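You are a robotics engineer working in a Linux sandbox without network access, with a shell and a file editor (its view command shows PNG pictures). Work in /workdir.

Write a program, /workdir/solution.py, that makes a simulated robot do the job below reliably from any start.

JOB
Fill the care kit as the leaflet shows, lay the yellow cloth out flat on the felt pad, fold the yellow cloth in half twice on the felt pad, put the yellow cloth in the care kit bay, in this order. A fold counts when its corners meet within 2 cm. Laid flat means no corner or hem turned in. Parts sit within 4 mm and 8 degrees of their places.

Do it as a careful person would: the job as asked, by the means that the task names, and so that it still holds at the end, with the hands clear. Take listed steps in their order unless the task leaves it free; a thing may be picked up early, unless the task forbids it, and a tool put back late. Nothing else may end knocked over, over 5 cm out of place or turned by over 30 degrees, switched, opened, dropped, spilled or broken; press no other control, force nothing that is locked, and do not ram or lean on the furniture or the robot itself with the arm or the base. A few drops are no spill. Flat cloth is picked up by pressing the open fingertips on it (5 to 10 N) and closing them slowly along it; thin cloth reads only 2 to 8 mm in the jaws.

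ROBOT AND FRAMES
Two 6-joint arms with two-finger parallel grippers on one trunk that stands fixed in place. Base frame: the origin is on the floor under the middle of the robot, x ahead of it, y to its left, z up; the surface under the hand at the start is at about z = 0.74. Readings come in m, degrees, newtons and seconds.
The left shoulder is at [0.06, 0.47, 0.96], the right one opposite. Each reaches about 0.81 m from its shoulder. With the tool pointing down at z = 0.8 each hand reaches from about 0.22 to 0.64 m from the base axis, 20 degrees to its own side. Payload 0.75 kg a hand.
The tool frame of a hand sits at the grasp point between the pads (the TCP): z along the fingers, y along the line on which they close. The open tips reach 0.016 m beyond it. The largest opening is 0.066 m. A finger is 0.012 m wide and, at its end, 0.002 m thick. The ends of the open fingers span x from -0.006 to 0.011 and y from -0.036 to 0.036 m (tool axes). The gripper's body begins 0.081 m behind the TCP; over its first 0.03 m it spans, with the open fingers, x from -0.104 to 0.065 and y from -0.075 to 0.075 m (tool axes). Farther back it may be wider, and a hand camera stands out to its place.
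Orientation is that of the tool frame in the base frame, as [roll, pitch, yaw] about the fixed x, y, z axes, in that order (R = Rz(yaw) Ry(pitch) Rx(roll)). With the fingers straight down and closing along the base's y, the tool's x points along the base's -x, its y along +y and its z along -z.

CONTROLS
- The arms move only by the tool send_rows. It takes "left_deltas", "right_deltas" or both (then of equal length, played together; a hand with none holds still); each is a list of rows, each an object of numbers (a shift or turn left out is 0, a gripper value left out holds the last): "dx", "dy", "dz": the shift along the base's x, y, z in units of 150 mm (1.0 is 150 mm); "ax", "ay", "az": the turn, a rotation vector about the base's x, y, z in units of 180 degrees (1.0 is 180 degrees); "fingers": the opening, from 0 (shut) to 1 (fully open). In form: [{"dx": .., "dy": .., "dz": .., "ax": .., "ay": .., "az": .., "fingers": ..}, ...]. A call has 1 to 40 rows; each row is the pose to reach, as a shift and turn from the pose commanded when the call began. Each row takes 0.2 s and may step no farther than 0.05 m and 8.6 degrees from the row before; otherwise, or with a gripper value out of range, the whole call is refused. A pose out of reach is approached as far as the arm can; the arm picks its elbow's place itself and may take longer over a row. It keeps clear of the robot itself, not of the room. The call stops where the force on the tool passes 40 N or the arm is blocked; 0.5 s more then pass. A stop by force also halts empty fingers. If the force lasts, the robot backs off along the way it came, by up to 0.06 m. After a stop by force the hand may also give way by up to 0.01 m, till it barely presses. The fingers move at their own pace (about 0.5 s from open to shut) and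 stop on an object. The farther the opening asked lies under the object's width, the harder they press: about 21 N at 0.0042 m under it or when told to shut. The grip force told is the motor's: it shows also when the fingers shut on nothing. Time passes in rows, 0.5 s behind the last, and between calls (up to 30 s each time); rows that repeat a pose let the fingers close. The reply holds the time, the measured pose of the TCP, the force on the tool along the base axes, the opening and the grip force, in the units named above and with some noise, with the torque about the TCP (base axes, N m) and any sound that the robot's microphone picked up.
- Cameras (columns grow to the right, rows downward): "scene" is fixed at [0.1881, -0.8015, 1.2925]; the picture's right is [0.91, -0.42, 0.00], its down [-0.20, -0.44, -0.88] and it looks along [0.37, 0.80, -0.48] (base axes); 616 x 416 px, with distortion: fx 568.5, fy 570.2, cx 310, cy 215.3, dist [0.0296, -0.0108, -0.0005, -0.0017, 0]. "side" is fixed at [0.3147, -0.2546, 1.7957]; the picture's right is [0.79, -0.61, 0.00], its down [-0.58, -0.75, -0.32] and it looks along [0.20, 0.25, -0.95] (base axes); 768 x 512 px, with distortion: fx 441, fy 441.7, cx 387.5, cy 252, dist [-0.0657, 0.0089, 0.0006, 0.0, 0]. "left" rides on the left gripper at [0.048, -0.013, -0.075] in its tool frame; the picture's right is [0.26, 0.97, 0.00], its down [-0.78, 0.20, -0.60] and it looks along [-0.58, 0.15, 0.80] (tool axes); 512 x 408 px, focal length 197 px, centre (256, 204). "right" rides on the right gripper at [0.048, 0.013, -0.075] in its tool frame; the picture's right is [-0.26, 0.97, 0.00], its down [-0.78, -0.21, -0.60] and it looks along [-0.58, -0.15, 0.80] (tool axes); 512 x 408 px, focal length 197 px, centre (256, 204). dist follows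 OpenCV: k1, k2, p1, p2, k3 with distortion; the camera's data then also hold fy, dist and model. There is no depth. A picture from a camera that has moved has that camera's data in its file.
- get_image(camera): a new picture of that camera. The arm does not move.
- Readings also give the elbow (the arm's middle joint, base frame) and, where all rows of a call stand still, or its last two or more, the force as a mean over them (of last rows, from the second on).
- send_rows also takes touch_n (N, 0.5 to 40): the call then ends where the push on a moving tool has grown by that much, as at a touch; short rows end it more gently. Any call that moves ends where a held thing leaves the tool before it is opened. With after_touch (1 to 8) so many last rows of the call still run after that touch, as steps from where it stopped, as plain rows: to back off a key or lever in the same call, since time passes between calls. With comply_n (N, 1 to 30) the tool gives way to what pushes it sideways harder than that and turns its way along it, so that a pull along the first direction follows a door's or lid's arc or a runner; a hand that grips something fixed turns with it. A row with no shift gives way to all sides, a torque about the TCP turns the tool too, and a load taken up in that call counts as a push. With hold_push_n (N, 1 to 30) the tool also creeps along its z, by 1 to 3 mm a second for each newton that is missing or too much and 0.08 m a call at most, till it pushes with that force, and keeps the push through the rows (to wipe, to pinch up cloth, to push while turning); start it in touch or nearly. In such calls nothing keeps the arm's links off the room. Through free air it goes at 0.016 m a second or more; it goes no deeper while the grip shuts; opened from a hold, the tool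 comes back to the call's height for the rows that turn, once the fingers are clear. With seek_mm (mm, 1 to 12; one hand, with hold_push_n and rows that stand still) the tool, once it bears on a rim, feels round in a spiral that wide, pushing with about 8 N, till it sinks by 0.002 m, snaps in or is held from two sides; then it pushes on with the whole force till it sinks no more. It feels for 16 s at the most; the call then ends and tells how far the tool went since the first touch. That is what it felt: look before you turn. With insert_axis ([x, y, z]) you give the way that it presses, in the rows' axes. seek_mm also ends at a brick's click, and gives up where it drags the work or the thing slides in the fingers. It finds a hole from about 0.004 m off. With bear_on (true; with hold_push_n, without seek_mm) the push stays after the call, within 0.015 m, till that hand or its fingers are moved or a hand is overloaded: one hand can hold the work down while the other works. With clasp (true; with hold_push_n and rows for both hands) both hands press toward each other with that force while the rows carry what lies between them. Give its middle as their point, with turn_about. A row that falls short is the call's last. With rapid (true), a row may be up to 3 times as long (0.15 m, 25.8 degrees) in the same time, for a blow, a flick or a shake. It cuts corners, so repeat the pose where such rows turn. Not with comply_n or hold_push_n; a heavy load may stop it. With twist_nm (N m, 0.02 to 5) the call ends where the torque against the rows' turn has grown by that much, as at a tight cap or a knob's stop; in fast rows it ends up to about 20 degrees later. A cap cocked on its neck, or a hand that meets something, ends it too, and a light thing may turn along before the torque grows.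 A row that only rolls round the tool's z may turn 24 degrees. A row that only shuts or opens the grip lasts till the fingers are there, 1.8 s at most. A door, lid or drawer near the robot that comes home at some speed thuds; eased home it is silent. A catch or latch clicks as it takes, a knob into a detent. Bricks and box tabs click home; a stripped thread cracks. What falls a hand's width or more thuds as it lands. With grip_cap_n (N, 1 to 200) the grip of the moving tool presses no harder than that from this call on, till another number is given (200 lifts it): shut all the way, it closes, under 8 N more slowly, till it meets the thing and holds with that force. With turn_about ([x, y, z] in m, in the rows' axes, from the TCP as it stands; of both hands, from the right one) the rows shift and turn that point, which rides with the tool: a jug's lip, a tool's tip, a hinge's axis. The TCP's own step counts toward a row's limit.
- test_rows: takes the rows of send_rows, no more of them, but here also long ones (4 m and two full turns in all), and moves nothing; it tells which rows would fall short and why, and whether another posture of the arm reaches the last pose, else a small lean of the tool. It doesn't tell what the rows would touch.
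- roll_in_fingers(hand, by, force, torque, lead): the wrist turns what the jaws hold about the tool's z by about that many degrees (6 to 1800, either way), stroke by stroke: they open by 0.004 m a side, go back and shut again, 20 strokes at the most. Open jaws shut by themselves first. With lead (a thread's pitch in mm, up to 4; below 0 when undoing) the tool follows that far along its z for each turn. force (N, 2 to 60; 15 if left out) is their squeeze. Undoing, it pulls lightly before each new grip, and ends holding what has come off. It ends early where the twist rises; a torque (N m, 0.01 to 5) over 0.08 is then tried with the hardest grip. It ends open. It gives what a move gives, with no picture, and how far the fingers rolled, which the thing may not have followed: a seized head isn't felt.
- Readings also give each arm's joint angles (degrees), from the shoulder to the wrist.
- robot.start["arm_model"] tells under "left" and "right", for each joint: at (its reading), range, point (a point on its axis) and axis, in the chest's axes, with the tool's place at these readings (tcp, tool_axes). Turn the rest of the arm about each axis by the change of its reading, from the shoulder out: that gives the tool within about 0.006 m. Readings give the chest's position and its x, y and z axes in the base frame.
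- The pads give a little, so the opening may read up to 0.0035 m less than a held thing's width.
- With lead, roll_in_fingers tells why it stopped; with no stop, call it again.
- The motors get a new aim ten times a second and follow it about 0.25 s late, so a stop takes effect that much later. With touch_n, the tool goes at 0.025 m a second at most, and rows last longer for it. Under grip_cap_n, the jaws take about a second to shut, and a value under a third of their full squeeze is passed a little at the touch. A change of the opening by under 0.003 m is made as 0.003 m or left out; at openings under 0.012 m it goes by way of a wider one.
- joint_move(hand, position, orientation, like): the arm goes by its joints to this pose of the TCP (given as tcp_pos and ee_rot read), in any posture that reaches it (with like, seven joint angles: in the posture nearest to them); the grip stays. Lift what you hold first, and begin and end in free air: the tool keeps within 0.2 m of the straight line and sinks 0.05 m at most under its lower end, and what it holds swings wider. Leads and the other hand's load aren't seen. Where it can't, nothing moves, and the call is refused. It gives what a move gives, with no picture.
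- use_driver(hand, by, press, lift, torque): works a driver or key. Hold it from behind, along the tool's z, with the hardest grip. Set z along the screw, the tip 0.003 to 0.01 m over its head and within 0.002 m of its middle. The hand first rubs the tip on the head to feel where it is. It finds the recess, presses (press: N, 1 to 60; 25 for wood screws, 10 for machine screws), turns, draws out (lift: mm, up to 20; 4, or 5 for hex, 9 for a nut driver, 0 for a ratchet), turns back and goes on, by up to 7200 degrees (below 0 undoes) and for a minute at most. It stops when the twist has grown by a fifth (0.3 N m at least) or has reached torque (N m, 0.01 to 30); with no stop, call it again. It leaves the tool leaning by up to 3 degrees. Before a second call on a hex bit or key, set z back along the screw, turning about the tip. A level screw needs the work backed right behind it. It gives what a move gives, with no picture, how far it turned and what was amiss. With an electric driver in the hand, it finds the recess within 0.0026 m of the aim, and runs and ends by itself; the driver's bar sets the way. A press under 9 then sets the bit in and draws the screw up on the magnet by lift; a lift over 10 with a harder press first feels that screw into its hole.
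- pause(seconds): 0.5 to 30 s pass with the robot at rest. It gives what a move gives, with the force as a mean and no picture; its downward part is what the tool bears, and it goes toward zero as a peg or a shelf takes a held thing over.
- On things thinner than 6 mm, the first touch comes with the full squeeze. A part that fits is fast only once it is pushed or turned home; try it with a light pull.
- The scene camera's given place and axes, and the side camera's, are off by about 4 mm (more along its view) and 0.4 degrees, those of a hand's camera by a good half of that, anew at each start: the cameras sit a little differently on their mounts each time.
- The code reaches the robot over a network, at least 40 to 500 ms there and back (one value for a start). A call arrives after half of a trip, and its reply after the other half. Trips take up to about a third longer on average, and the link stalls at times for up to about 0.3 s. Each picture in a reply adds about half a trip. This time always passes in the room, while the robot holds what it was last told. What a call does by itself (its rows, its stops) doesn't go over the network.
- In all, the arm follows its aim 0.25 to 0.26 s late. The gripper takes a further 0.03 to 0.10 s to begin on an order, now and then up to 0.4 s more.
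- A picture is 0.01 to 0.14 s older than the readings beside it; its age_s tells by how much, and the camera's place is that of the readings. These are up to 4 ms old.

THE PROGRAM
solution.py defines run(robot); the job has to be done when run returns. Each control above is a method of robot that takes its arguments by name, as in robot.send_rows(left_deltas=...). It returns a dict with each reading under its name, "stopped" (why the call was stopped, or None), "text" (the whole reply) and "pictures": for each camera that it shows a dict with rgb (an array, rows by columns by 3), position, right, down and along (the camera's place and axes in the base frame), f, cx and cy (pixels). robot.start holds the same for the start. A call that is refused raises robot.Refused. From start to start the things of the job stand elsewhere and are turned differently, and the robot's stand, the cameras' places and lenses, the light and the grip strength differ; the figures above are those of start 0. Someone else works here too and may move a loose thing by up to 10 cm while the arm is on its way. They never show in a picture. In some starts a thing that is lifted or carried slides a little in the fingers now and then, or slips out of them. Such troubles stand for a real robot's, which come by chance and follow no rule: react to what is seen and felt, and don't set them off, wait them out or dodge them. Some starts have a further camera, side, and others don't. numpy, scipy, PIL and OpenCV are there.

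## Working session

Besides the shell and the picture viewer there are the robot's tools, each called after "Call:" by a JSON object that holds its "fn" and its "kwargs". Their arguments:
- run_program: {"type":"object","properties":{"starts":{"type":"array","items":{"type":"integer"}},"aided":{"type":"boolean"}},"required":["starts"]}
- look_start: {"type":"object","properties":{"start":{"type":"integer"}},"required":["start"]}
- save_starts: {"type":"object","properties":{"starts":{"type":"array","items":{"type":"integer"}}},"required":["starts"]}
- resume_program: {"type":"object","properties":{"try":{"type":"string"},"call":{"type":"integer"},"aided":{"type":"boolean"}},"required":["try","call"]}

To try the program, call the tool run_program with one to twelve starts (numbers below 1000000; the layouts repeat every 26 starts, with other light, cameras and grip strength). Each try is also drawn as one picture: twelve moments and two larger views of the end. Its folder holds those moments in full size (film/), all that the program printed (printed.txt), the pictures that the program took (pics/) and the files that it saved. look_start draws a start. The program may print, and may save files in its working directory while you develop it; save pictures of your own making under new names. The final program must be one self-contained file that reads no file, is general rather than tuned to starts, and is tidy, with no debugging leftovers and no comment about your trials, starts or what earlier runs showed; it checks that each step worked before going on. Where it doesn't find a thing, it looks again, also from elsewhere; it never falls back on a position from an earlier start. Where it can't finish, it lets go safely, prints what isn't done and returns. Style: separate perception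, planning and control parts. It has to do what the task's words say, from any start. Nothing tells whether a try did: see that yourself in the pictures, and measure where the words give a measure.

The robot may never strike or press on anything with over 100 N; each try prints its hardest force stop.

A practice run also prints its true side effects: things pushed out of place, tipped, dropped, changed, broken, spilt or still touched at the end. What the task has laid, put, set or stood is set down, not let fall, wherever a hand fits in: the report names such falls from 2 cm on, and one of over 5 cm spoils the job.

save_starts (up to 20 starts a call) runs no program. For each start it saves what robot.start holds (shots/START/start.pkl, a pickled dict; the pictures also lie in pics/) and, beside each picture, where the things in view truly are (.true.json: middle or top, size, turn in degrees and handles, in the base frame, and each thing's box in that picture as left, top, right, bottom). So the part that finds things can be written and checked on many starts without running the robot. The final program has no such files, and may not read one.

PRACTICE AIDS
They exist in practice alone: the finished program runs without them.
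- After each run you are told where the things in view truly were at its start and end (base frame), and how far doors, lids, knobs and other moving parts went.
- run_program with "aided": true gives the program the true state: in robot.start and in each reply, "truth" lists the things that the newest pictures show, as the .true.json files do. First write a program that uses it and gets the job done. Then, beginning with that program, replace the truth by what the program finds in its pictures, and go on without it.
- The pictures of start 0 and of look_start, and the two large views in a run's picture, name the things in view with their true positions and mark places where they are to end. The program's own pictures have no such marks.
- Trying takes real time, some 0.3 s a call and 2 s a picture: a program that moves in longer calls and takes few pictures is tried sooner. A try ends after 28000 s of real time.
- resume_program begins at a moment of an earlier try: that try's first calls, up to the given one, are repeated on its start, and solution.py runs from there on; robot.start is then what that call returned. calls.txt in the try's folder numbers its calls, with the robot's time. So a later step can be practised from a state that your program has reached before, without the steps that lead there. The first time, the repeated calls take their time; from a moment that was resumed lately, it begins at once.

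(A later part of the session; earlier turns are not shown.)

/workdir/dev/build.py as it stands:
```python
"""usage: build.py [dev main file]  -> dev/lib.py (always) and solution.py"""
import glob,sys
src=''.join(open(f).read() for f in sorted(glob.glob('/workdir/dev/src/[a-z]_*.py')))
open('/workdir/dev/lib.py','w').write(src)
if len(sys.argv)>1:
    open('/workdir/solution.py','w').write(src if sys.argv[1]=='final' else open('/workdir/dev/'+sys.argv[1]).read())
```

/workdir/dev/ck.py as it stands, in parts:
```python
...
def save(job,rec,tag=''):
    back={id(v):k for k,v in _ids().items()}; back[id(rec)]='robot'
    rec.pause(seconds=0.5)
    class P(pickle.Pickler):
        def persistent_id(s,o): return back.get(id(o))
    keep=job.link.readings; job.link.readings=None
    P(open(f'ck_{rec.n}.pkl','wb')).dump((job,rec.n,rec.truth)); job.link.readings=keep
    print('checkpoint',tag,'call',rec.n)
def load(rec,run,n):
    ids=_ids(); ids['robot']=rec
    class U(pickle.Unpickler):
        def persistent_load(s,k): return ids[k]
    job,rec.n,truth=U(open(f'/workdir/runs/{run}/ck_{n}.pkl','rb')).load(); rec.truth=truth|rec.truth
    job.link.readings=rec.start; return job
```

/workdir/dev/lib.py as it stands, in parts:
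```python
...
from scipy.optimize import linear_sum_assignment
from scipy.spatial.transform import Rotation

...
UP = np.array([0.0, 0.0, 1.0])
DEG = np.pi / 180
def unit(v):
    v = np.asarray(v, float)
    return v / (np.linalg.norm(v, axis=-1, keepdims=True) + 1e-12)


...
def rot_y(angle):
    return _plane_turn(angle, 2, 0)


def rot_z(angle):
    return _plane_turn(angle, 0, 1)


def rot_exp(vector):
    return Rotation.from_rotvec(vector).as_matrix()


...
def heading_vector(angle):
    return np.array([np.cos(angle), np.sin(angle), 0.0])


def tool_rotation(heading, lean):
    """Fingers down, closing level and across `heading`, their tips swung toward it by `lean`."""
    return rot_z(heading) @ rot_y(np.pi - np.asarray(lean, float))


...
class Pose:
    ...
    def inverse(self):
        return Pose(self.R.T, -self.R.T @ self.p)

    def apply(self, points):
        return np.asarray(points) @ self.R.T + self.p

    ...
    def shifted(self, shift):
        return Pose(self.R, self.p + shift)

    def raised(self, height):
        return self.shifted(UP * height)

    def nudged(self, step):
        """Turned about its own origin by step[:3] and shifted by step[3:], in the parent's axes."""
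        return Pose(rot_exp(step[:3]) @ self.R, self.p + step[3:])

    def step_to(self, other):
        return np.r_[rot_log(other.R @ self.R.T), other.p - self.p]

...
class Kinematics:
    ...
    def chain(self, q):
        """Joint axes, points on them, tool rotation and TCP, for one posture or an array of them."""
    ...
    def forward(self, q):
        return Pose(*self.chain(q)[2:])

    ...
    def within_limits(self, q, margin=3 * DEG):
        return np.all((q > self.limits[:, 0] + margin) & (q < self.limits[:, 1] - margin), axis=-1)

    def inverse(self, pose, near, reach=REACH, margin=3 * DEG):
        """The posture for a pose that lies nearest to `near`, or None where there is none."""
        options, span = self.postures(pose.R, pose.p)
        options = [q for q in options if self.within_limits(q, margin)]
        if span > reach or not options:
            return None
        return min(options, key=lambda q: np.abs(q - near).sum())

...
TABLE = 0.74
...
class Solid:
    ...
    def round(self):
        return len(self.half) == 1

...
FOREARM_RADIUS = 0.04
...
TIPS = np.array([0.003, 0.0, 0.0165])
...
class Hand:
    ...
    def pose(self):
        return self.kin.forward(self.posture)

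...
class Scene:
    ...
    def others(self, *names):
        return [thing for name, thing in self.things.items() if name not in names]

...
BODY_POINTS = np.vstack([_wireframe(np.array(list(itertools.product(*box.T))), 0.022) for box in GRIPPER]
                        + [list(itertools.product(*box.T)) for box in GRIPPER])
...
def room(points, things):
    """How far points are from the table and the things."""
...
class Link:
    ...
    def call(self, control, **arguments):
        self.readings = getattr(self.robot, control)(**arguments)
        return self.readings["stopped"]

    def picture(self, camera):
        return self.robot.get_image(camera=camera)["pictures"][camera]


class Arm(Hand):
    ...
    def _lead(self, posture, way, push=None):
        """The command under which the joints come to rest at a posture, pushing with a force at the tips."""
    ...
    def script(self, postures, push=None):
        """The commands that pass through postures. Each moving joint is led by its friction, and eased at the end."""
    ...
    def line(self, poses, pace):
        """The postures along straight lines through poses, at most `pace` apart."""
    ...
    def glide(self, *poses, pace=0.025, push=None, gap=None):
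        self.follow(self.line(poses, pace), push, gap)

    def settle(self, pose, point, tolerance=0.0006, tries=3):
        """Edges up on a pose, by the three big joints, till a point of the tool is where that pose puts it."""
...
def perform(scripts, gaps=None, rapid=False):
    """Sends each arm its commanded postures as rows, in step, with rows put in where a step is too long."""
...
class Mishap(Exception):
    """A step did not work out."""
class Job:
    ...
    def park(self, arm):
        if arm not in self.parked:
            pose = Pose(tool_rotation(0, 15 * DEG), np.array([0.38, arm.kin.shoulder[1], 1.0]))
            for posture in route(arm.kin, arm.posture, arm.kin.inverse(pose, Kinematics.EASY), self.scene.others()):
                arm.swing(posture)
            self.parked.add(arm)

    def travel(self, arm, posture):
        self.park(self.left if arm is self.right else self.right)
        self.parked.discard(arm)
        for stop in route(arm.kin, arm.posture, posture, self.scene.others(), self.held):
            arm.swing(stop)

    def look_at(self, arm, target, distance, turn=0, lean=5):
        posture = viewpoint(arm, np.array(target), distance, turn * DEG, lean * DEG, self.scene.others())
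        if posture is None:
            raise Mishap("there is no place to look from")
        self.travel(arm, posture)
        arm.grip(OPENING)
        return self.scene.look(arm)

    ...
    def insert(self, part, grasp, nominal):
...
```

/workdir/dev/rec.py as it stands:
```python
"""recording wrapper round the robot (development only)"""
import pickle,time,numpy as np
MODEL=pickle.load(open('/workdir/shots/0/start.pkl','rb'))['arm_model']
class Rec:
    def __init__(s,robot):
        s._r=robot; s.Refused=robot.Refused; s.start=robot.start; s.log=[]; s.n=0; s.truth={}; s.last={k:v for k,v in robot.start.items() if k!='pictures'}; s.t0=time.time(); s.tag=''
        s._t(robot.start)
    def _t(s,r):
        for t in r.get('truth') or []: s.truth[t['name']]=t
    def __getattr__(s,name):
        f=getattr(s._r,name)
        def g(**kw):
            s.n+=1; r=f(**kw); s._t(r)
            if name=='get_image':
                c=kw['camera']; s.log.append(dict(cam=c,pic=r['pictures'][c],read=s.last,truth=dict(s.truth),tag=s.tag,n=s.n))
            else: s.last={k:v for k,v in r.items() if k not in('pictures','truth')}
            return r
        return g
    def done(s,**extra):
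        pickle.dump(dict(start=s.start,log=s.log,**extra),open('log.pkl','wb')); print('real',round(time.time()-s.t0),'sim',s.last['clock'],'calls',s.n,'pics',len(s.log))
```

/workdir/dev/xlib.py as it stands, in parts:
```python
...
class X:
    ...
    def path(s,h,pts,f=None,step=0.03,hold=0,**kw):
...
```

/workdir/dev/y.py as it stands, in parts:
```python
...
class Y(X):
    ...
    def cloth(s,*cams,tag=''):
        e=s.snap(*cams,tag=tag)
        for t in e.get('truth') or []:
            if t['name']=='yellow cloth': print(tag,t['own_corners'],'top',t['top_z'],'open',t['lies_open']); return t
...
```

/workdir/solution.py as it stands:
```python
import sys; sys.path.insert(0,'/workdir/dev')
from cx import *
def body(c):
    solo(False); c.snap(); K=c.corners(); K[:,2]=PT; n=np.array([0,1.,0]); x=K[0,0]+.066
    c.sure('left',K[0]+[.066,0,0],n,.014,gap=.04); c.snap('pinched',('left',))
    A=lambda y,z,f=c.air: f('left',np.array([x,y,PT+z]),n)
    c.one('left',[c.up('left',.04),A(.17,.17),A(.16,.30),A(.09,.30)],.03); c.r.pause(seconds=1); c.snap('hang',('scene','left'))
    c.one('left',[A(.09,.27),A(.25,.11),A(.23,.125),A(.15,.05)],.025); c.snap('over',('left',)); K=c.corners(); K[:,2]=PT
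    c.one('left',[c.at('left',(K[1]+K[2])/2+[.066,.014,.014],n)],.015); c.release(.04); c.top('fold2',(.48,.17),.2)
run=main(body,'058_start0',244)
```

```bash
cd /workdir/dev; cat > src/g_cloth.py <<'E'


# ======================================================================================
# Planning: postures for hands that work on the cloth
# ======================================================================================

CLOTH_SIDE = 0.28
FELT = TABLE + 0.003
INSET = 0.015       # how far inside a corner it is pinched
# The gripper as balls: x, y, z and radius.
BALLS = np.array([[0, -48, -90, 36], [0, 0, -90, 36], [0, 48, -90, 36], [46, 0, -89, 34], [-55, 0, -115, 34],
                  [-95, 0, -115, 34], [0, 0, -135, 45], [0, 0, -185, 45], [0, 0, -50, 28]]) / 1000


def tip_options(kin, tip, R, costs, things, near=None):
    """The best postures that bring the fingertips to a point in one of many rotations, and their costs."""
    postures, span = kin.postures(R, tip - R @ TIPS)
    postures = postures[:, 0]
    costs = costs + (np.maximum(0, span - 0.58) / 0.012) ** 2 + (postures[:, 3] / (60 * DEG)) ** 2
    costs += (np.maximum(0, 25 * DEG - postures[:, 4]) / (10 * DEG)) ** 2
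    if near is not None:
        costs += (((postures - near)[:, 3:] / (50 * DEG)) ** 2).sum(1)
    usable = np.flatnonzero(kin.within_limits(postures) & (span < 0.598) & (postures[:, 4] > 6 * DEG))
    best = usable[np.argsort(costs[usable])[:300]]
    _, joints, R, tcp = kin.chain(postures[best])
    body = room(BODY_POINTS @ R.swapaxes(-1, -2) + tcp[:, None], things).min(1)
    forearm = room(np.linspace(joints[:, 2], joints[:, 3], 8, axis=1), things).min(1) - FOREARM_RADIUS
    space = np.minimum(body, forearm)
    costs = costs[best] + (np.maximum(0, 0.02 - space) / 0.006) ** 2
    return postures[best][space > 0.005], costs[space > 0.005]


def pinch_options(kin, tip, inward, things):
    """Postures to pinch the cloth in: the jaws close level, and about across the direction `inward`."""
    skew, lean, back = np.array(list(itertools.product(range(-45, 46, 5), range(-40, 56, 2), (0, 180)))).T
    R = tool_rotation(inward + (skew + back) * DEG, lean * DEG)
    return tip_options(kin, tip, R, (skew / 14) ** 2 + (lean / 25) ** 2 + back / 120, things)


def carry_options(kin, tip, wish, things, near):
    """Postures to hold the cloth in. The lower the hand is, the closer it keeps to the wished rotation."""
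    turn, out, aside = np.array(list(itertools.product(range(-60, 61, 12), range(-36, 100, 4), range(-40, 41, 10)))).T * DEG
    outward = unit((tip - kin.shoulder) * [1, 1, 0])
    R = rot_exp(out[:, None] * np.cross(outward, UP) + aside[:, None] * outward) @ rot_z(turn) @ wish
    slack = np.interp(tip[2] - FELT, [0.02, 0.12], [12 * DEG, 30 * DEG])
    return tip_options(kin, tip, R, (turn ** 2 + out ** 2 + aside ** 2) / slack ** 2, things, near)


def side_by_side(options):
    """From each arm's postures and costs, the cheapest choice that keeps the grippers apart: (cost, postures)."""
    if not all(len(costs) for _, costs in options.values()):
        return np.inf, None
    if len(options) == 1:
        (arm, (postures, costs)), = options.items()
        return costs.min(), {arm: postures[np.argmin(costs)]}
    balls = []
    for arm, (postures, _) in options.items():
        _, _, R, tcp = arm.kin.chain(postures)
        balls.append(BALLS[:, :3] @ R.swapaxes(-1, -2) + tcp[:, None])
    apart = np.min([cdist(balls[0][:, i], balls[1][:, j]) - BALLS[i, 3] - BALLS[j, 3]
                    for i, j in itertools.product(range(len(BALLS)), repeat=2)], axis=0)
    costs = np.add.outer(*[costs for _, costs in options.values()]) + (np.maximum(0, 0.03 - apart) / 0.008) ** 2
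    costs[apart < 0.008] = np.inf
    choice = np.unravel_index(np.argmin(costs), costs.shape)
    return costs[choice], {arm: postures[i] for (arm, (postures, _)), i in zip(options.items(), choice)}


def tip_of(pose):
    return pose.apply(TIPS)


def tip_line(ways, pace):
    """For arms that move in step from one posture to another: the postures that keep the tips on straight lines."""
    ends = {arm: [arm.kin.forward(posture) @ Pose(np.eye(3), TIPS) for posture in way] for arm, way in ways.items()}
    steps = {arm: start.step_to(end) for arm, (start, end) in ends.items()}
    count = int(max(max(np.linalg.norm(step[3:]) / pace, np.linalg.norm(step[:3]) / (6 * DEG)) for step in steps.values())) + 1
    lines = {}
    for arm, step in steps.items():
        poses = [ends[arm][0].nudged(step * share) for share in np.arange(1, count + 1) / count]
        lines[arm] = [arm.kin.postures(pose.R, pose.apply(-TIPS))[0][0] for pose in poses]
    return lines


# ======================================================================================
# Control: hands that pinch the cloth and carry it
# ======================================================================================


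class Pinches:
    """The hands that hold the cloth, each with its rotation relative to the cloth at its pinch."""

    def __init__(self, job):
        self.job, self.grips = job, {}

    def close(self, arms):
        """Shuts the fingers slowly, going on where the cloth's slipping ends the call."""
        aims = {arm: arm.aim for arm in arms}
        for _ in range(4):
            gap = max(arm.gap for arm in arms)
            gaps = [*np.linspace(gap, 0, max(1, int(gap / 0.005)) + 1)[1:], 0]
            try:
                return perform({arm: [aim] * len(gaps) for arm, aim in aims.items()}, gaps)
            except Interrupted:
                pass

    def plan(self, spots):
        things = self.job.scene.others("pad")
        return side_by_side({arm: pinch_options(arm.kin, tip, inward, things) for arm, (tip, inward) in spots.items()})

    def pinch(self, spots, gap=0.044, push=4):
        cost, postures = self.plan(spots)
        if not np.isfinite(cost):
            raise Mishap("the cloth is out of reach")
        tools = {arm: arm.kin.forward(posture) for arm, posture in postures.items()}
        for arm, tool in tools.items():
            arm.grip(gap)
            self.job.travel(arm, arm.kin.inverse(tool.raised(0.06), postures[arm], reach=0.604), alone=False)
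        for arm, tool in tools.items():
            arm.glide(tool.raised(0.015), tool.raised(0.003), pace=0.02)
            arm.settle(tool.raised(0.003), TIPS, 0.0015, 1)
            arm.glide(tool, pace=0.01, push=-UP * push)
            z0 = tip_of(arm.pose)[2]
            self.close([arm])
            self.grips[arm] = rot_z(-spots[arm][1]) @ tool.R
            print('pinch', arm.hand, round(cost, 1), (postures[arm] / DEG).round(), ((tip_of(arm.pose) - spots[arm][0]) * 1000).round(1), 'z0', round((z0 - FELT) * 1000, 1), 'gap', arm.gap)

    def course(self, stops, postures):
        """The cost of passing through stops, each a tip and an inward heading by arm, and the postures there."""
        things, total, course = self.job.scene.others("pad"), 0, [postures]
        for stop in stops:
            cost, postures = side_by_side({arm: carry_options(arm.kin, tip, rot_z(inward) @ self.grips[arm], things, postures[arm])
                                           for arm, (tip, inward) in stop.items()})
            if not np.isfinite(cost):
                raise Mishap(f"the cloth can't be carried there {stop}")
            total += cost
            course.append(postures)
        return total, course

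    def carry(self, stops, pace=0.025):
        cost, course = self.course(stops, {arm: arm.posture for arm in stops[0]})
        lines = [tip_line({arm: (a[arm], b[arm]) for arm in a}, pace) for a, b in zip(course, course[1:])]
        perform({arm: arm.script([posture for line in lines for posture in line[arm]]) for arm in stops[0]})

    def now(self, rise=0.0):
        """The stop at which the hands are, or one above it."""
        stop = {}
        for arm, grip in self.grips.items():
            R = arm.pose.R @ grip.T
            stop[arm] = tip_of(arm.pose) + UP * rise, np.arctan2(R[1, 0] - R[0, 1], R[0, 0] + R[1, 1])
        return stop

    def release(self, gap=0.035):
        perform({arm: [arm._lead(arm.posture, 0)] * 2 for arm in self.grips}, [None, gap])
        self.carry([self.now(0.012), self.now(0.07)])
        self.grips = {}
E
python - <<'E'
import re
p='/workdir/dev/src/a_geometry.py'; s=open(p).read()
s=s.replace("from scipy.spatial.transform","from scipy.spatial.distance import cdist\nfrom scipy.spatial.transform"); open(p,'w').write(s)
p='/workdir/dev/src/f_job.py'; s=open(p).read()
s=s.replace("""    def travel(self, arm, posture):
        self.park(self.left if arm is self.right else self.right)
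""","""    def travel(self, arm, posture, alone=True):
        if alone:
            self.park(self.left if arm is self.right else self.right)
"""); open(p,'w').write(s)
E
cat > cy.py <<'E'
"""cloth experiment helpers, second set (development only)"""
import sys; sys.path.insert(0,'/workdir/dev')
from lib import *
from rec import *
import traceback,ck
def ang(v): return np.arctan2(v[1],v[0])
class C:
    def __init__(s,robot,run,n):
        s.r=Rec(robot); s.J=ck.load(s.r,run,n); s.P=getattr(s.J,'P',None) or Pinches(s.J); s.J.P=s.P; s.L,s.R=s.J.arms
    def truth(s,tag=''):
        t=s.r.truth.get('yellow cloth')
        if t: print(tag,(s.corners()*1000).round().astype(int).tolist(),'top',t['top_z'],'open',t['lies_open'])
    def snap(s,tag='',cams=('side',)):
        s.r.tag=tag
        for c in cams: s.J.link.picture(c)
        s.truth(tag)
    def corners(s): return np.array(s.r.truth['yellow cloth']['own_corners'])+[-.004,.003,0]
    def top(s,tag,at=(.53,.22),d=.30,turn=0):
        s.r.tag=tag; v=s.J.look_at(s.L,[*at,.745],d,turn,5); s.truth(tag); return v
    def pair(s,p,yaw,D,side=1,u=0,z=0):
        """right tip at p, left along e; the cloth extends along side*n"""
        n=heading_vector(yaw*DEG); e=np.cross(UP,n); n=n*side; p=np.r_[p[:2],FELT+z]+n*u
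        return {s.R:(p,ang(n+e)),s.L:(p+e*D,ang(n-e))}
def main(body,run,n):
    def run_(robot):
        c=C(robot,run,n)
        try: body(c)
        except Exception: print(traceback.format_exc()[-400:])
        ck.save(c.J,c.r); c.r.done()
    return run_
E
cat > m_c1.py <<'E'
import sys; sys.path.insert(0,'/workdir/dev')
from cy import *
def body(c):
    P=c.P; c.snap(); K=c.corners(); r=K[np.argmin(K[:,1])][:2]+[.011,.011]; D=.112
    P.pinch(c.pair(r,-90,D,-1)); c.snap('pinched',('left','right'))
    D=np.linalg.norm(tip_of(c.L.pose)-tip_of(c.R.pose)); F=(.47,.075); W=lambda u,z:c.pair(F,-45,D,-1,u,z)
    P.carry([P.now(.04),c.pair(r,-90,D,-1,.04,.15),c.pair(r,-70,D,-1,.07,.29),W(0,.30)]); c.r.pause(seconds=1); c.snap('hang',('scene','left'))
    P.carry([W(0,.27),W(.08,.19),W(.16,.11),W(.14,.125),W(.05,.04)]); c.snap('over',('left','right','scene'))
run=main(body,'058_start0',244)
E
python build.py m_c1.py; cat > t25.py <<'E'
from lib import *
import pickle,ck,time
class R: 
    truth={}; start=pickle.load(open('/workdir/shots/0/start.pkl','rb'))
J=ck.load(R(),'058_start0',244); P=Pinches(J); L,Rr=J.arms
from cy import C
c=C.__new__(C); c.L,c.R=L,Rr
r=np.array([.438,.077]); D=.112; sp=c.pair(r,-90,D,-1); t=time.time()
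cost,q=P.plan(sp); print(cost,[(v/DEG).round() for v in q.values()],time.time()-t)
for a in q: P.grips[a]=rot_z(-sp[a][1])@a.kin.forward(q[a]).R
F=(.47,.075); W=lambda u,z:c.pair(F,-45,D,-1,u,z)
cost,co=P.course([c.pair(r,-90,D,-1,0,.04),c.pair(r,-90,D,-1,.04,.15),c.pair(r,-70,D,-1,.07,.29),W(0,.30),W(0,.27),W(.08,.19),W(.16,.11),W(.14,.125),W(.05,.04),W(0,.01)],q)
print(cost,time.time()-t)
for x in co: print([(v/DEG).round() for v in x.values()])
E
python t25.py
```

```text
7.922046740253849 [array([ 58.,  58.,  61., -15.,  29.,  23.]), array([ 33.,  52.,  76.,  39.,  24., 121.])] 0.9198949337005615
14.480651579089388 4.769757270812988
[array([ 58.,  58.,  61., -15.,  29.,  23.]), array([ 33.,  52.,  76.,  39.,  24., 121.])]
[array([ 58.,  52.,  67., -17.,  25.,  26.]), array([ 33.,  47.,  77.,  34.,  28., 127.])]
[array([ 60.,  49.,  52., -14.,  39.,  23.]), array([ 30.,  33.,  80.,  28.,  39., 132.])]
[array([62., 39., 49., -8., 38., 13.]), array([ 26.,  11.,  88.,  21.,  46., 143.])]
[array([ 53.,  39.,  43.,  -1.,  53., -16.]), array([ 31.,  17.,  78.,   7.,  46., 169.])]
[array([ 51.,  40.,  45.,   9.,  53., -34.]), array([ 31.,  19.,  78.,   6.,  47., 169.])]
[array([ 56.,  48.,  46.,  17.,  48., -30.]), array([ 28.,  10., 108.,  17.,  27., 171.])]
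[array([ 64.,  57.,  44.,  11.,  37., -37.]), array([ 23.,  10., 121.,  22.,  27., 161.])]
[array([ 62.,  54.,  47.,  12.,  38., -39.]), array([ 25.,  10., 119.,  23.,  25., 162.])]
[array([ 51.,  63.,  43.,  30.,  46., -56.]), array([ 29.,  33., 101.,  21.,  20., 167.])]
[array([ 46.,  66.,  45.,  34.,  45., -64.]), array([ 31.,  43.,  90.,  22.,  16., 167.])]
```

Call:
{"fn": "resume_program", "kwargs": {"try": "058_start0", "call": 244, "aided": true}}

```text
start 0: the program ran to its end; ended at 420 s after 23 calls; force stops 0; side effects: ck cloth is still touched; picture: runs/060_start0/film.png
truly, at the start (base frame, m): care kit tray middle [0.501, -0.112, 0.753], turned -95.0 degrees; small oil bottle middle [0.746, -0.207, 0.783], turned -114.0 degrees; beeswax tin middle [0.707, -0.355, 0.752], turned -89.0 degrees; round wax dauber middle [0.672, -0.287, 0.776], turned -94.0 degrees; cork rubbing block middle [0.628, -0.389, 0.756], turned -110.0 degrees; cream filler stick middle [0.456, -0.35, 0.774], turned -77.0 degrees; orange filler stick middle [0.485, -0.291, 0.774], turned -77.0 degrees; red filler stick middle [0.496, -0.34, 0.774], turned -77.0 degrees; black filler stick middle [0.444, -0.301, 0.774], turned -77.0 degrees; yellow cloth middle [0.54, 0.24, 0.763], its own corners [[0.505, 0.229, 0.744], [0.56, 0.159, 0.744], [0.48, 0.21, 0.769], [0.612, 0.332, 0.748]], 20% lying open; felt pad top [0.555, 0.215, 0.743], turned -90.0 degrees; care kit bay top [0.448, -0.107, 0.746], turned -95.0 degrees; wax stick block middle [0.47, -0.32, 0.749], turned -77.0 degrees
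truly, at the end (base frame, m): care kit tray middle [0.501, -0.112, 0.753], turned -95.0 degrees; small oil bottle middle [0.746, -0.207, 0.783], turned -114.0 degrees; beeswax tin middle [0.707, -0.355, 0.752], turned -89.0 degrees; round wax dauber middle [0.672, -0.287, 0.776], turned -94.0 degrees; cork rubbing block middle [0.628, -0.389, 0.756], turned -110.0 degrees; cream filler stick middle [0.456, -0.35, 0.774], turned -77.0 degrees; orange filler stick middle [0.485, -0.291, 0.774], turned -77.0 degrees; red filler stick middle [0.496, -0.34, 0.774], turned -77.0 degrees; black filler stick middle [0.444, -0.301, 0.774], turned -77.0 degrees; yellow cloth middle [0.448, 0.182, 0.764], its own corners [[0.443, 0.086, 0.794], [0.438, 0.107, 0.754], [0.498, 0.097, 0.748], [0.444, 0.088, 0.791]], 26% lying open; felt pad top [0.555, 0.215, 0.743], turned -90.0 degrees; care kit bay top [0.448, -0.107, 0.746], turned -95.0 degrees; leaflet middle [0.859, 0.066, 0.873], turned -88.0 degrees; wax stick block middle [0.47, -0.32, 0.749], turned -77.0 degrees
 [[427, 66, 748], [427, 332, 747], [423, 339, 744], [425, 66, 744]] top 0.76 open 0.5
pinch right 7.9 [ 58.  58.  61. -15.  29.  23.] [-1.8  4.1  2.9] z0 3.0 gap 0.0032
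pinch left 7.9 [ 33.  52.  76.  39.  24. 121.] [ -7.1 -11.7   4.7] z0 4.7 gap 0.0034
pinched [[422, 68, 751], [427, 325, 746], [423, 330, 744], [422, 66, 744]] top 0.765 open 0.46
hang [[462, 59, 1047], [464, 90, 806], [495, 89, 788], [463, 60, 1044]] top 1.055 open 0.09
over [[439, 89, 795], [434, 110, 754], [494, 100, 748], [440, 91, 792]] top 0.801 open 0.27
checkpoint  call 267
real 130 sim 420.2 calls 267 pics 8
```

```bash
cd /workdir/dev; FULL=1 python sl.py last left,right,scene,side 4 400
```

```text
/workdir/runs/060_start0/log.pkl 8
```

View /workdir/view/a.png

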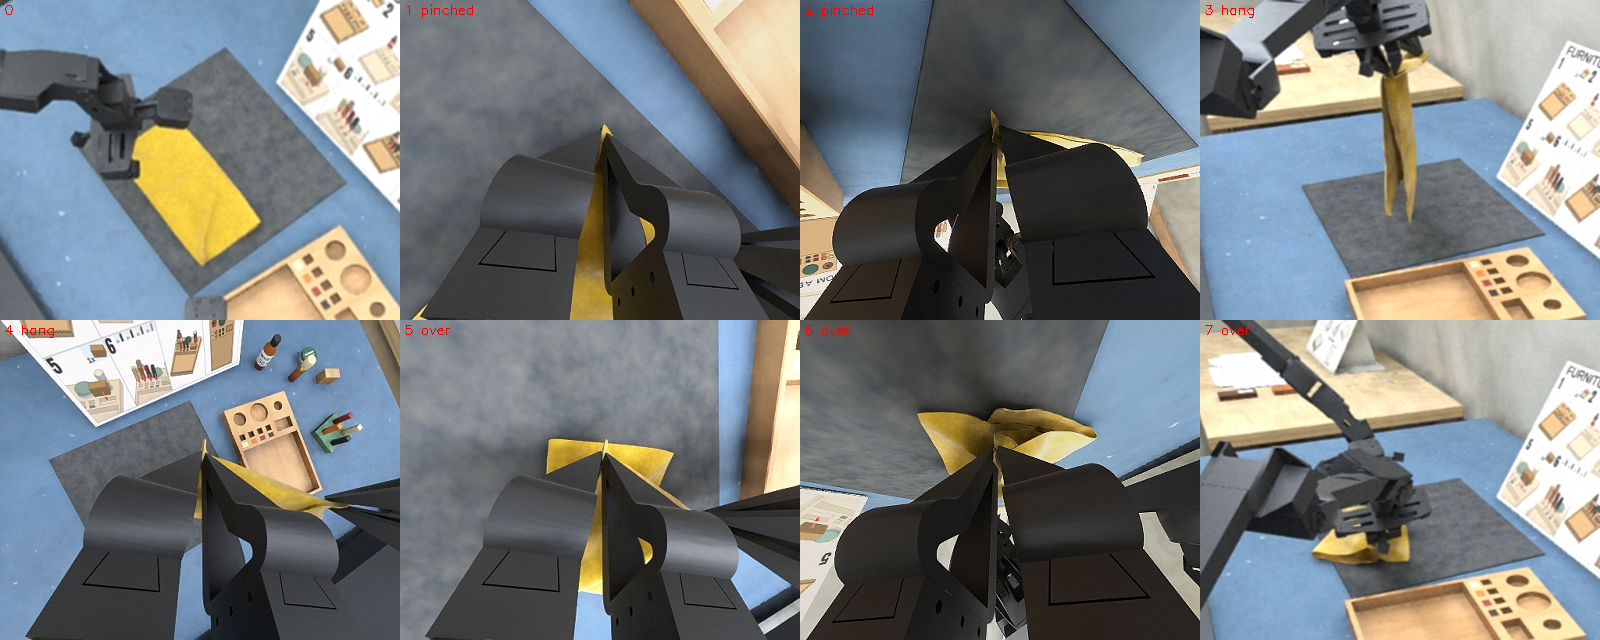

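```bash
cd /workdir/dev; python - <<'E'
p='src/g_cloth.py'; s=open(p).read()
s=s.replace('''def pinch_options(kin, tip, inward, things):
    """Postures to pinch the cloth in: the jaws close level, and about across the direction `inward`."""
    skew, lean, back = np.array(list(itertools.product(range(-45, 46, 5), range(-40, 56, 2), (0, 180)))).T
    R = tool_rotation(inward + (skew + back) * DEG, lean * DEG)
    return tip_options(kin, tip, R, (skew / 14) ** 2 + (lean / 25) ** 2 + back / 120, things)


def carry_options(kin, tip, wish, things, near):
    """Postures to hold the cloth in. The lower the hand is, the closer it keeps to the wished rotation."""
''','''def nip(tip, inward, dip=0.0):
    """The pose of a pinched spot of the cloth. Its x points into the cloth, and dips by an angle."""
    return Pose(rot_z(inward) @ rot_y(dip), np.array(tip, float))


def pinch_options(kin, spot, things, slant=0, backs=(0, 180)):
    """Postures to pinch a spot in: the jaws close level and about across its x, slanting toward that."""
    skew, lean, back = np.array(list(itertools.product(range(-45, 46, 5), range(-40, 56, 2), backs))).T
    R = tool_rotation(spot.yaw + (skew + back) * DEG, lean * DEG)
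    costs = (skew / 14) ** 2 + ((lean * np.cos(back * DEG) - slant) / 25) ** 2 + back / 120
    return tip_options(kin, spot.p, R, costs, things)


def carry_options(kin, spot, grip, things, near):
    """Postures to hold a spot in. The lower it is, the closer the hand keeps to the rotation that it asks for."""
    tip, wish = spot.p, spot.R @ grip
''')
s=s.replace('''    def plan(self, spots):
        things = self.job.scene.others("pad")
        return side_by_side({arm: pinch_options(arm.kin, tip, inward, things) for arm, (tip, inward) in spots.items()})

    def pinch(self, spots, gap=0.044, push=4):
        cost, postures = self.plan(spots)''','''    def plan(self, spots, **k):
        things = self.job.scene.others("pad")
        return side_by_side({arm: pinch_options(arm.kin, spot, things, **k) for arm, spot in spots.items()})

    def pinch(self, spots, gap=0.044, push=4, **k):
        cost, postures = self.plan(spots, **k)''')
s=s.replace("rot_z(-spots[arm][1]) @ tool.R","spots[arm].R.T @ tool.R").replace("spots[arm][0]) * 1000","spots[arm].p) * 1000")
s=s.replace('''carry_options(arm.kin, tip, rot_z(inward) @ self.grips[arm], things, postures[arm])
                                           for arm, (tip, inward) in stop.items()})''','''carry_options(arm.kin, spot, self.grips[arm], things, postures[arm])
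                                           for arm, spot in stop.items()})''')
s=s.replace('''        stop = {}
        for arm, grip in self.grips.items():
            R = arm.pose.R @ grip.T
            stop[arm] = tip_of(arm.pose) + UP * rise, np.arctan2(R[1, 0] - R[0, 1], R[0, 0] + R[1, 1])
        return stop
''','''        return {arm: Pose(arm.pose.R @ grip.T, tip_of(arm.pose) + UP * rise) for arm, grip in self.grips.items()}
''')
open(p,'w').write(s)
p='cy.py'; s=open(p).read()
s=s.replace("{s.R:(p,ang(n+e)),s.L:(p+e*D,ang(n-e))}","{s.R:nip(p,ang(n+e)),s.L:nip(p+e*D,ang(n-e))}")
open(p,'w').write(s)
E
cat > m_c1.py <<'E'
import sys; sys.path.insert(0,'/workdir/dev')
from cy import *
def body(c):
    P=c.P; L=c.L; c.J.parked.discard(c.R); c.J.park(c.R); c.snap(); K=c.corners(); K[:,2]=FELT; a=(K[1]+K[2])/2+[.011,-.011,0]; b=(K[0]+K[3])/2+[.011,.011,0]
    P.pinch({L:nip(a,-45*DEG)},slant=45,backs=(0,)); c.snap('pinched')
    W=lambda t,z,dx=0:{L:nip(a+(b-a)*t+[dx,0,z],(-45-90*t)*DEG,80*t*DEG)}
    P.carry([W(.02,.025),W(.15,.075),W(.3,.11),W(.5,.13)]); c.snap('top',('scene','side'))
    P.carry([W(.7,.11),W(.85,.075)]); c.snap('3/4',('scene','side'))
    P.carry([W(1,.03),W(1,.014)]); c.snap('down',('scene','side','left'))
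    P.release(.025); c.top('fold2',(.48,.17),.2)
run=main(body,'058_start0',244)
E
python build.py m_c1.py
```

```text
(no output)
```

Call:
{"fn": "resume_program", "kwargs": {"try": "058_start0", "call": 244, "aided": true}}

```text
start 0: the program ran to its end; ended at 413 s after 25 calls; force stops 0; side effects: none; picture: runs/061_start0/film.png
truly, at the start (base frame, m): care kit tray middle [0.501, -0.112, 0.753], turned -95.0 degrees; small oil bottle middle [0.746, -0.207, 0.783], turned -114.0 degrees; beeswax tin middle [0.707, -0.355, 0.752], turned -89.0 degrees; round wax dauber middle [0.672, -0.287, 0.776], turned -94.0 degrees; cork rubbing block middle [0.628, -0.389, 0.756], turned -110.0 degrees; cream filler stick middle [0.456, -0.35, 0.774], turned -77.0 degrees; orange filler stick middle [0.485, -0.291, 0.774], turned -77.0 degrees; red filler stick middle [0.496, -0.34, 0.774], turned -77.0 degrees; black filler stick middle [0.444, -0.301, 0.774], turned -77.0 degrees; yellow cloth middle [0.54, 0.24, 0.763], its own corners [[0.505, 0.229, 0.744], [0.56, 0.159, 0.744], [0.48, 0.21, 0.769], [0.612, 0.332, 0.748]], 20% lying open; felt pad top [0.555, 0.215, 0.743], turned -90.0 degrees; care kit bay top [0.448, -0.107, 0.746], turned -95.0 degrees; wax stick block middle [0.47, -0.32, 0.749], turned -77.0 degrees
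truly, at the end (base frame, m): care kit tray middle [0.501, -0.112, 0.753], turned -95.0 degrees; small oil bottle middle [0.746, -0.207, 0.783], turned -114.0 degrees; beeswax tin middle [0.707, -0.355, 0.752], turned -89.0 degrees; round wax dauber middle [0.672, -0.287, 0.776], turned -94.0 degrees; cork rubbing block middle [0.628, -0.389, 0.756], turned -110.0 degrees; cream filler stick middle [0.456, -0.35, 0.774], turned -77.0 degrees; orange filler stick middle [0.485, -0.291, 0.774], turned -77.0 degrees; red filler stick middle [0.496, -0.34, 0.774], turned -77.0 degrees; black filler stick middle [0.444, -0.301, 0.774], turned -77.0 degrees; yellow cloth middle [0.476, 0.118, 0.751], its own corners [[0.424, 0.067, 0.745], [0.424, 0.048, 0.768], [0.384, 0.067, 0.752], [0.425, 0.07, 0.744]], 25% lying open; felt pad top [0.555, 0.215, 0.743], turned -90.0 degrees; care kit bay top [0.448, -0.107, 0.746], turned -95.0 degrees; wax stick block middle [0.47, -0.32, 0.749], turned -77.0 degrees; leaflet middle [0.859, 0.066, 0.873], turned -88.0 degrees
 [[427, 66, 748], [427, 332, 747], [423, 339, 744], [425, 66, 744]] top 0.76 open 0.5
pinch left 1.7 [ 18.  27. 119.  16.  23. -42.] [-3.  -4.5  0. ] z0 0.2 gap 0.0038
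pinched [[425, 69, 748], [432, 323, 752], [421, 334, 744], [422, 70, 744]] top 0.77 open 0.47
top [[424, 71, 747], [436, 199, 881], [437, 218, 881], [421, 73, 744]] top 0.891 open 0.26
3/4 [[424, 71, 748], [432, 110, 821], [442, 122, 830], [421, 73, 744]] top 0.83 open 0.22
down [[420, 71, 744], [431, 74, 766], [447, 84, 774], [421, 73, 743]] top 0.777 open 0.23
fold2 [[420, 70, 745], [420, 51, 768], [380, 70, 752], [421, 73, 744]] top 0.777 open 0.25
checkpoint  call 269
real 101 sim 412.7 calls 269 pics 10
```

```bash
cd /workdir/dev; python sl.py last left,right,scene,side 4 360 2
```

```text
/workdir/runs/061_start0/log.pkl 10
```

View /workdir/view/a.png

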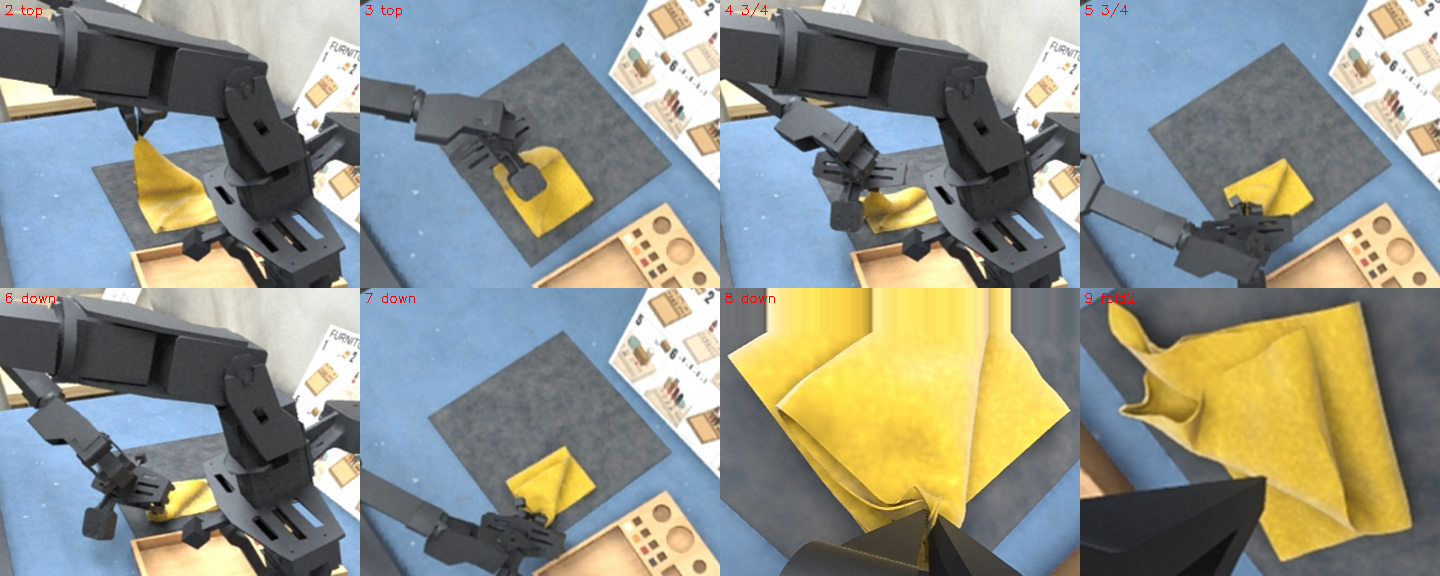

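```bash
cd /workdir/dev; cat > m_c1.py <<'E'
import sys; sys.path.insert(0,'/workdir/dev')
from cy import *
def body(c):
    P=c.P; L=c.L; c.J.parked.discard(c.R); c.R.glide(c.R.pose.shifted([-.05,-.1,.05])); c.snap(); K=c.corners(); K[:,2]=FELT; a=K.mean(0)+[.066,0,0]
    P.pinch({L:nip(a,0)},gap=.06,push=8,backs=(0,)); c.snap('pinched',('left','side'))
    W=lambda y,z,r=0:{L:Pose(rot_exp([-r*DEG,0,0]),a+[0,y,z])}
    P.carry([W(0,.03),W(0,.08)]); c.snap('lift',('scene',))
    P.carry([W(0,.17)]); c.snap('top',('scene','left'))
    P.carry([W(0,.14),W(.06,.075,20),W(.125,.02,35)]); c.snap('down',('scene','side'))
    P.release(.025); c.top('fold2',(.48,.25),.2)
run=main(body,'058_start0',244)
E
python build.py m_c1.py
```

```text
(no output)
```

Call:
{"fn": "resume_program", "kwargs": {"try": "058_start0", "call": 244, "aided": true}}

```text
start 0: the program ran to its end; ended at 404 s after 25 calls; force stops 0; side effects: none; picture: runs/062_start0/film.png
truly, at the start (base frame, m): care kit tray middle [0.501, -0.112, 0.753], turned -95.0 degrees; small oil bottle middle [0.746, -0.207, 0.783], turned -114.0 degrees; beeswax tin middle [0.707, -0.355, 0.752], turned -89.0 degrees; round wax dauber middle [0.672, -0.287, 0.776], turned -94.0 degrees; cork rubbing block middle [0.628, -0.389, 0.756], turned -110.0 degrees; cream filler stick middle [0.456, -0.35, 0.774], turned -77.0 degrees; orange filler stick middle [0.485, -0.291, 0.774], turned -77.0 degrees; red filler stick middle [0.496, -0.34, 0.774], turned -77.0 degrees; black filler stick middle [0.444, -0.301, 0.774], turned -77.0 degrees; yellow cloth middle [0.54, 0.24, 0.763], its own corners [[0.505, 0.229, 0.744], [0.56, 0.159, 0.744], [0.48, 0.21, 0.769], [0.612, 0.332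, 0.748]], 20% lying open; felt pad top [0.555, 0.215, 0.743], turned -90.0 degrees; care kit bay top [0.448, -0.107, 0.746], turned -95.0 degrees; wax stick block middle [0.47, -0.32, 0.749], turned -77.0 degrees
truly, at the end (base frame, m): care kit tray middle [0.501, -0.112, 0.753], turned -95.0 degrees; small oil bottle middle [0.746, -0.207, 0.783], turned -114.0 degrees; beeswax tin middle [0.707, -0.355, 0.752], turned -89.0 degrees; round wax dauber middle [0.672, -0.287, 0.776], turned -94.0 degrees; cork rubbing block middle [0.628, -0.389, 0.756], turned -110.0 degrees; cream filler stick middle [0.456, -0.35, 0.774], turned -77.0 degrees; orange filler stick middle [0.485, -0.291, 0.774], turned -77.0 degrees; red filler stick middle [0.496, -0.34, 0.774], turned -77.0 degrees; black filler stick middle [0.444, -0.301, 0.774], turned -77.0 degrees; yellow cloth middle [0.491, 0.286, 0.751], its own corners [[0.425, 0.221, 0.75], [0.425, 0.249, 0.744], [0.435, 0.213, 0.744], [0.432, 0.204, 0.744]], 28% lying open; felt pad top [0.555, 0.215, 0.743], turned -90.0 degrees; care kit bay top [0.448, -0.107, 0.746], turned -95.0 degrees; wax stick block middle [0.47, -0.32, 0.749], turned -77.0 degrees; leaflet middle [0.859, 0.066, 0.873], turned -88.0 degrees
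 [[427, 66, 748], [427, 332, 747], [423, 339, 744], [425, 66, 744]] top 0.76 open 0.5
pinch left 0.0 [32. 47. 76. -0. 57. 32.] [2.9 1.9 0.9] z0 1.0 gap 0.003
pinched [[427, 95, 748], [426, 313, 750], [426, 330, 745], [429, 81, 744]] top 0.774 open 0.43
lift [[428, 130, 746], [420, 271, 746], [423, 287, 744], [430, 116, 744]] top 0.848 open 0.31
top [[427, 190, 801], [431, 210, 797], [431, 204, 781], [439, 198, 779]] top 0.937 open 0.08
down [[421, 225, 749], [421, 252, 744], [431, 216, 744], [428, 208, 744]] top 0.789 open 0.25
fold2 [[421, 224, 750], [421, 252, 744], [431, 216, 744], [428, 207, 744]] top 0.776 open 0.28
checkpoint  call 269
real 69 sim 404.0 calls 269 pics 9
```

```bash
cd /workdir/dev; python sl.py last left,right,scene,side 4 360 1
```

```text
/workdir/runs/062_start0/log.pkl 9
```

View /workdir/view/a.png

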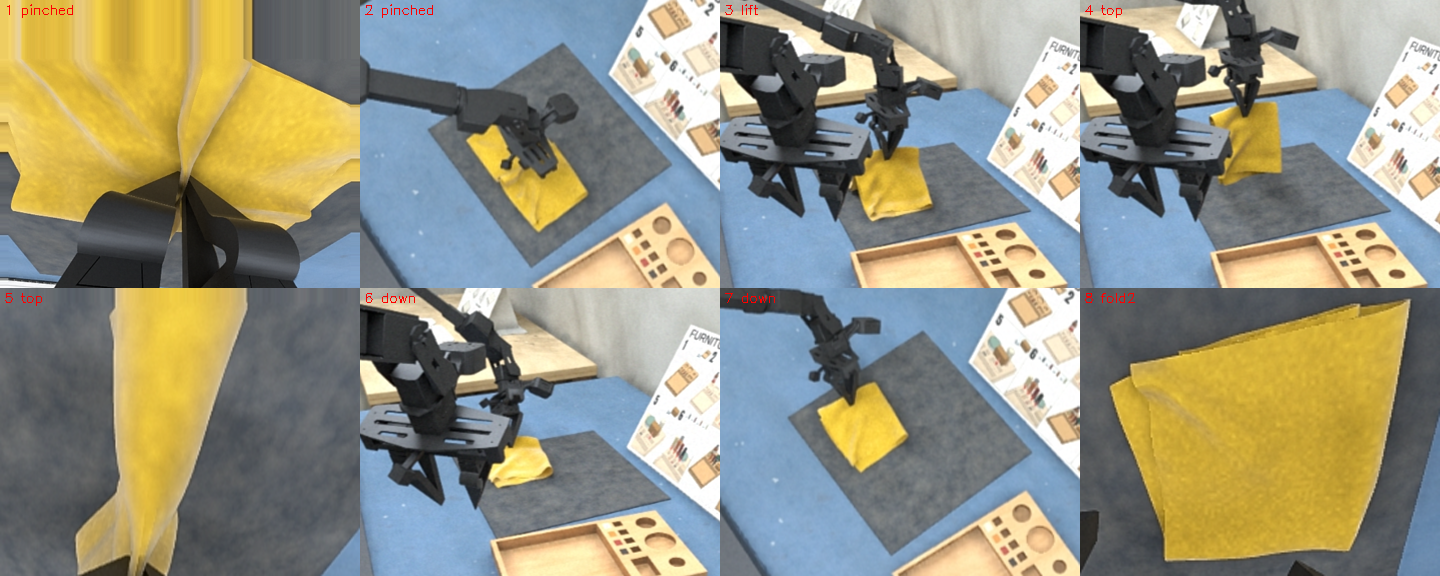

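```bash
cd /workdir/dev; cat > m_c1.py <<'E'
import sys; sys.path.insert(0,'/workdir/dev')
from cy import *
def body(c):
    P=c.P; L=c.L; c.R.glide(c.R.pose.shifted([-.08,-.15,.05]),pace=.04); c.snap(); K=c.corners(); K[:,2]=FELT; a=K.mean(0)+[.095,0,0]
    P.pinch({L:nip(a,0)},gap=.046,push=8,backs=(0,)); c.snap('pinched',('left',))
    W=lambda y,z,r=0:{L:Pose(rot_exp([-r*DEG,0,0]),a+[0,y,z])}
    P.carry([W(0,.03),W(0,.08),W(-.04,.16)]); c.snap('top',('scene',))
    P.carry([W(-.04,.135),W(.01,.115,10),W(.07,.075,20),W(.115,.03,35),W(.125,.015,35)]); c.snap('down',('scene',))
    P.release(.025); c.top('fold2',(.48,.25),.2)
run=main(body,'058_start0',244)
E
python build.py m_c1.py
```

```text
(no output)
```

Call:
{"fn": "resume_program", "kwargs": {"try": "058_start0", "call": 244, "aided": true}}

```text
start 0: the program ran to its end; ended at 405 s after 21 calls; force stops 0; side effects: none; picture: runs/063_start0/film.png
truly, at the start (base frame, m): care kit tray middle [0.501, -0.112, 0.753], turned -95.0 degrees; small oil bottle middle [0.746, -0.207, 0.783], turned -114.0 degrees; beeswax tin middle [0.707, -0.355, 0.752], turned -89.0 degrees; round wax dauber middle [0.672, -0.287, 0.776], turned -94.0 degrees; cork rubbing block middle [0.628, -0.389, 0.756], turned -110.0 degrees; cream filler stick middle [0.456, -0.35, 0.774], turned -77.0 degrees; orange filler stick middle [0.485, -0.291, 0.774], turned -77.0 degrees; red filler stick middle [0.496, -0.34, 0.774], turned -77.0 degrees; black filler stick middle [0.444, -0.301, 0.774], turned -77.0 degrees; yellow cloth middle [0.54, 0.24, 0.763], its own corners [[0.505, 0.229, 0.744], [0.56, 0.159, 0.744], [0.48, 0.21, 0.769], [0.612, 0.332, 0.748]], 20% lying open; felt pad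 top [0.555, 0.215, 0.743], turned -90.0 degrees; care kit bay top [0.448, -0.107, 0.746], turned -95.0 degrees; wax stick block middle [0.47, -0.32, 0.749], turned -77.0 degrees
truly, at the end (base frame, m): care kit tray middle [0.501, -0.112, 0.753], turned -95.0 degrees; small oil bottle middle [0.746, -0.207, 0.783], turned -114.0 degrees; beeswax tin middle [0.707, -0.355, 0.752], turned -89.0 degrees; round wax dauber middle [0.672, -0.287, 0.776], turned -94.0 degrees; cork rubbing block middle [0.628, -0.389, 0.756], turned -110.0 degrees; cream filler stick middle [0.456, -0.35, 0.774], turned -77.0 degrees; orange filler stick middle [0.485, -0.291, 0.774], turned -77.0 degrees; red filler stick middle [0.496, -0.34, 0.774], turned -77.0 degrees; black filler stick middle [0.444, -0.301, 0.774], turned -77.0 degrees; yellow cloth middle [0.518, 0.25, 0.757], its own corners [[0.454, 0.195, 0.744], [0.486, 0.213, 0.744], [0.506, 0.213, 0.744], [0.51, 0.152, 0.744]], 27% lying open; felt pad top [0.555, 0.215, 0.743], turned -90.0 degrees; care kit bay top [0.448, -0.107, 0.746], turned -95.0 degrees; wax stick block middle [0.47, -0.32, 0.749], turned -77.0 degrees; leaflet middle [0.859, 0.066, 0.873], turned -88.0 degrees
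 [[427, 66, 748], [427, 332, 747], [423, 339, 744], [425, 66, 744]] top 0.76 open 0.5
pinch left 0.0 [30. 51. 67. -0. 62. 30.] [ 3.  -2.6  0.6] z0 0.6 gap 0.0036
pinched [[436, 72, 750], [429, 324, 748], [430, 340, 745], [427, 66, 744]] top 0.767 open 0.47
top [[465, 162, 752], [482, 180, 750], [501, 215, 744], [490, 119, 744]] top 0.909 open 0.15
down [[450, 198, 744], [483, 216, 744], [502, 216, 744], [506, 156, 744]] top 0.779 open 0.27
fold2 [[450, 198, 744], [482, 216, 744], [502, 216, 744], [506, 155, 744]] top 0.778 open 0.27
checkpoint  call 265
real 71 sim 405.0 calls 265 pics 5
```

```bash
cd /workdir/dev; python sl.py last left,right,scene,side 4 360 1
```

```text
/workdir/runs/063_start0/log.pkl 5
```

View /workdir/view/a.png

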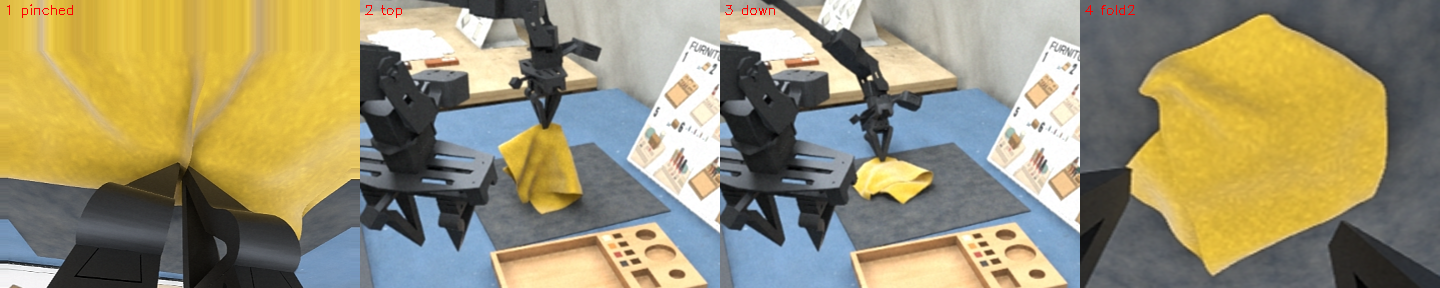

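```bash
cd /workdir/dev; sed -i 's/\[.095,0,0\]/[.045,0,0]/; s/gap=.046/gap=.05/; s/W(-.04,.16)/W(-.04,.17)/' m_c1.py; python build.py m_c1.py
```

```text
(no output)
```

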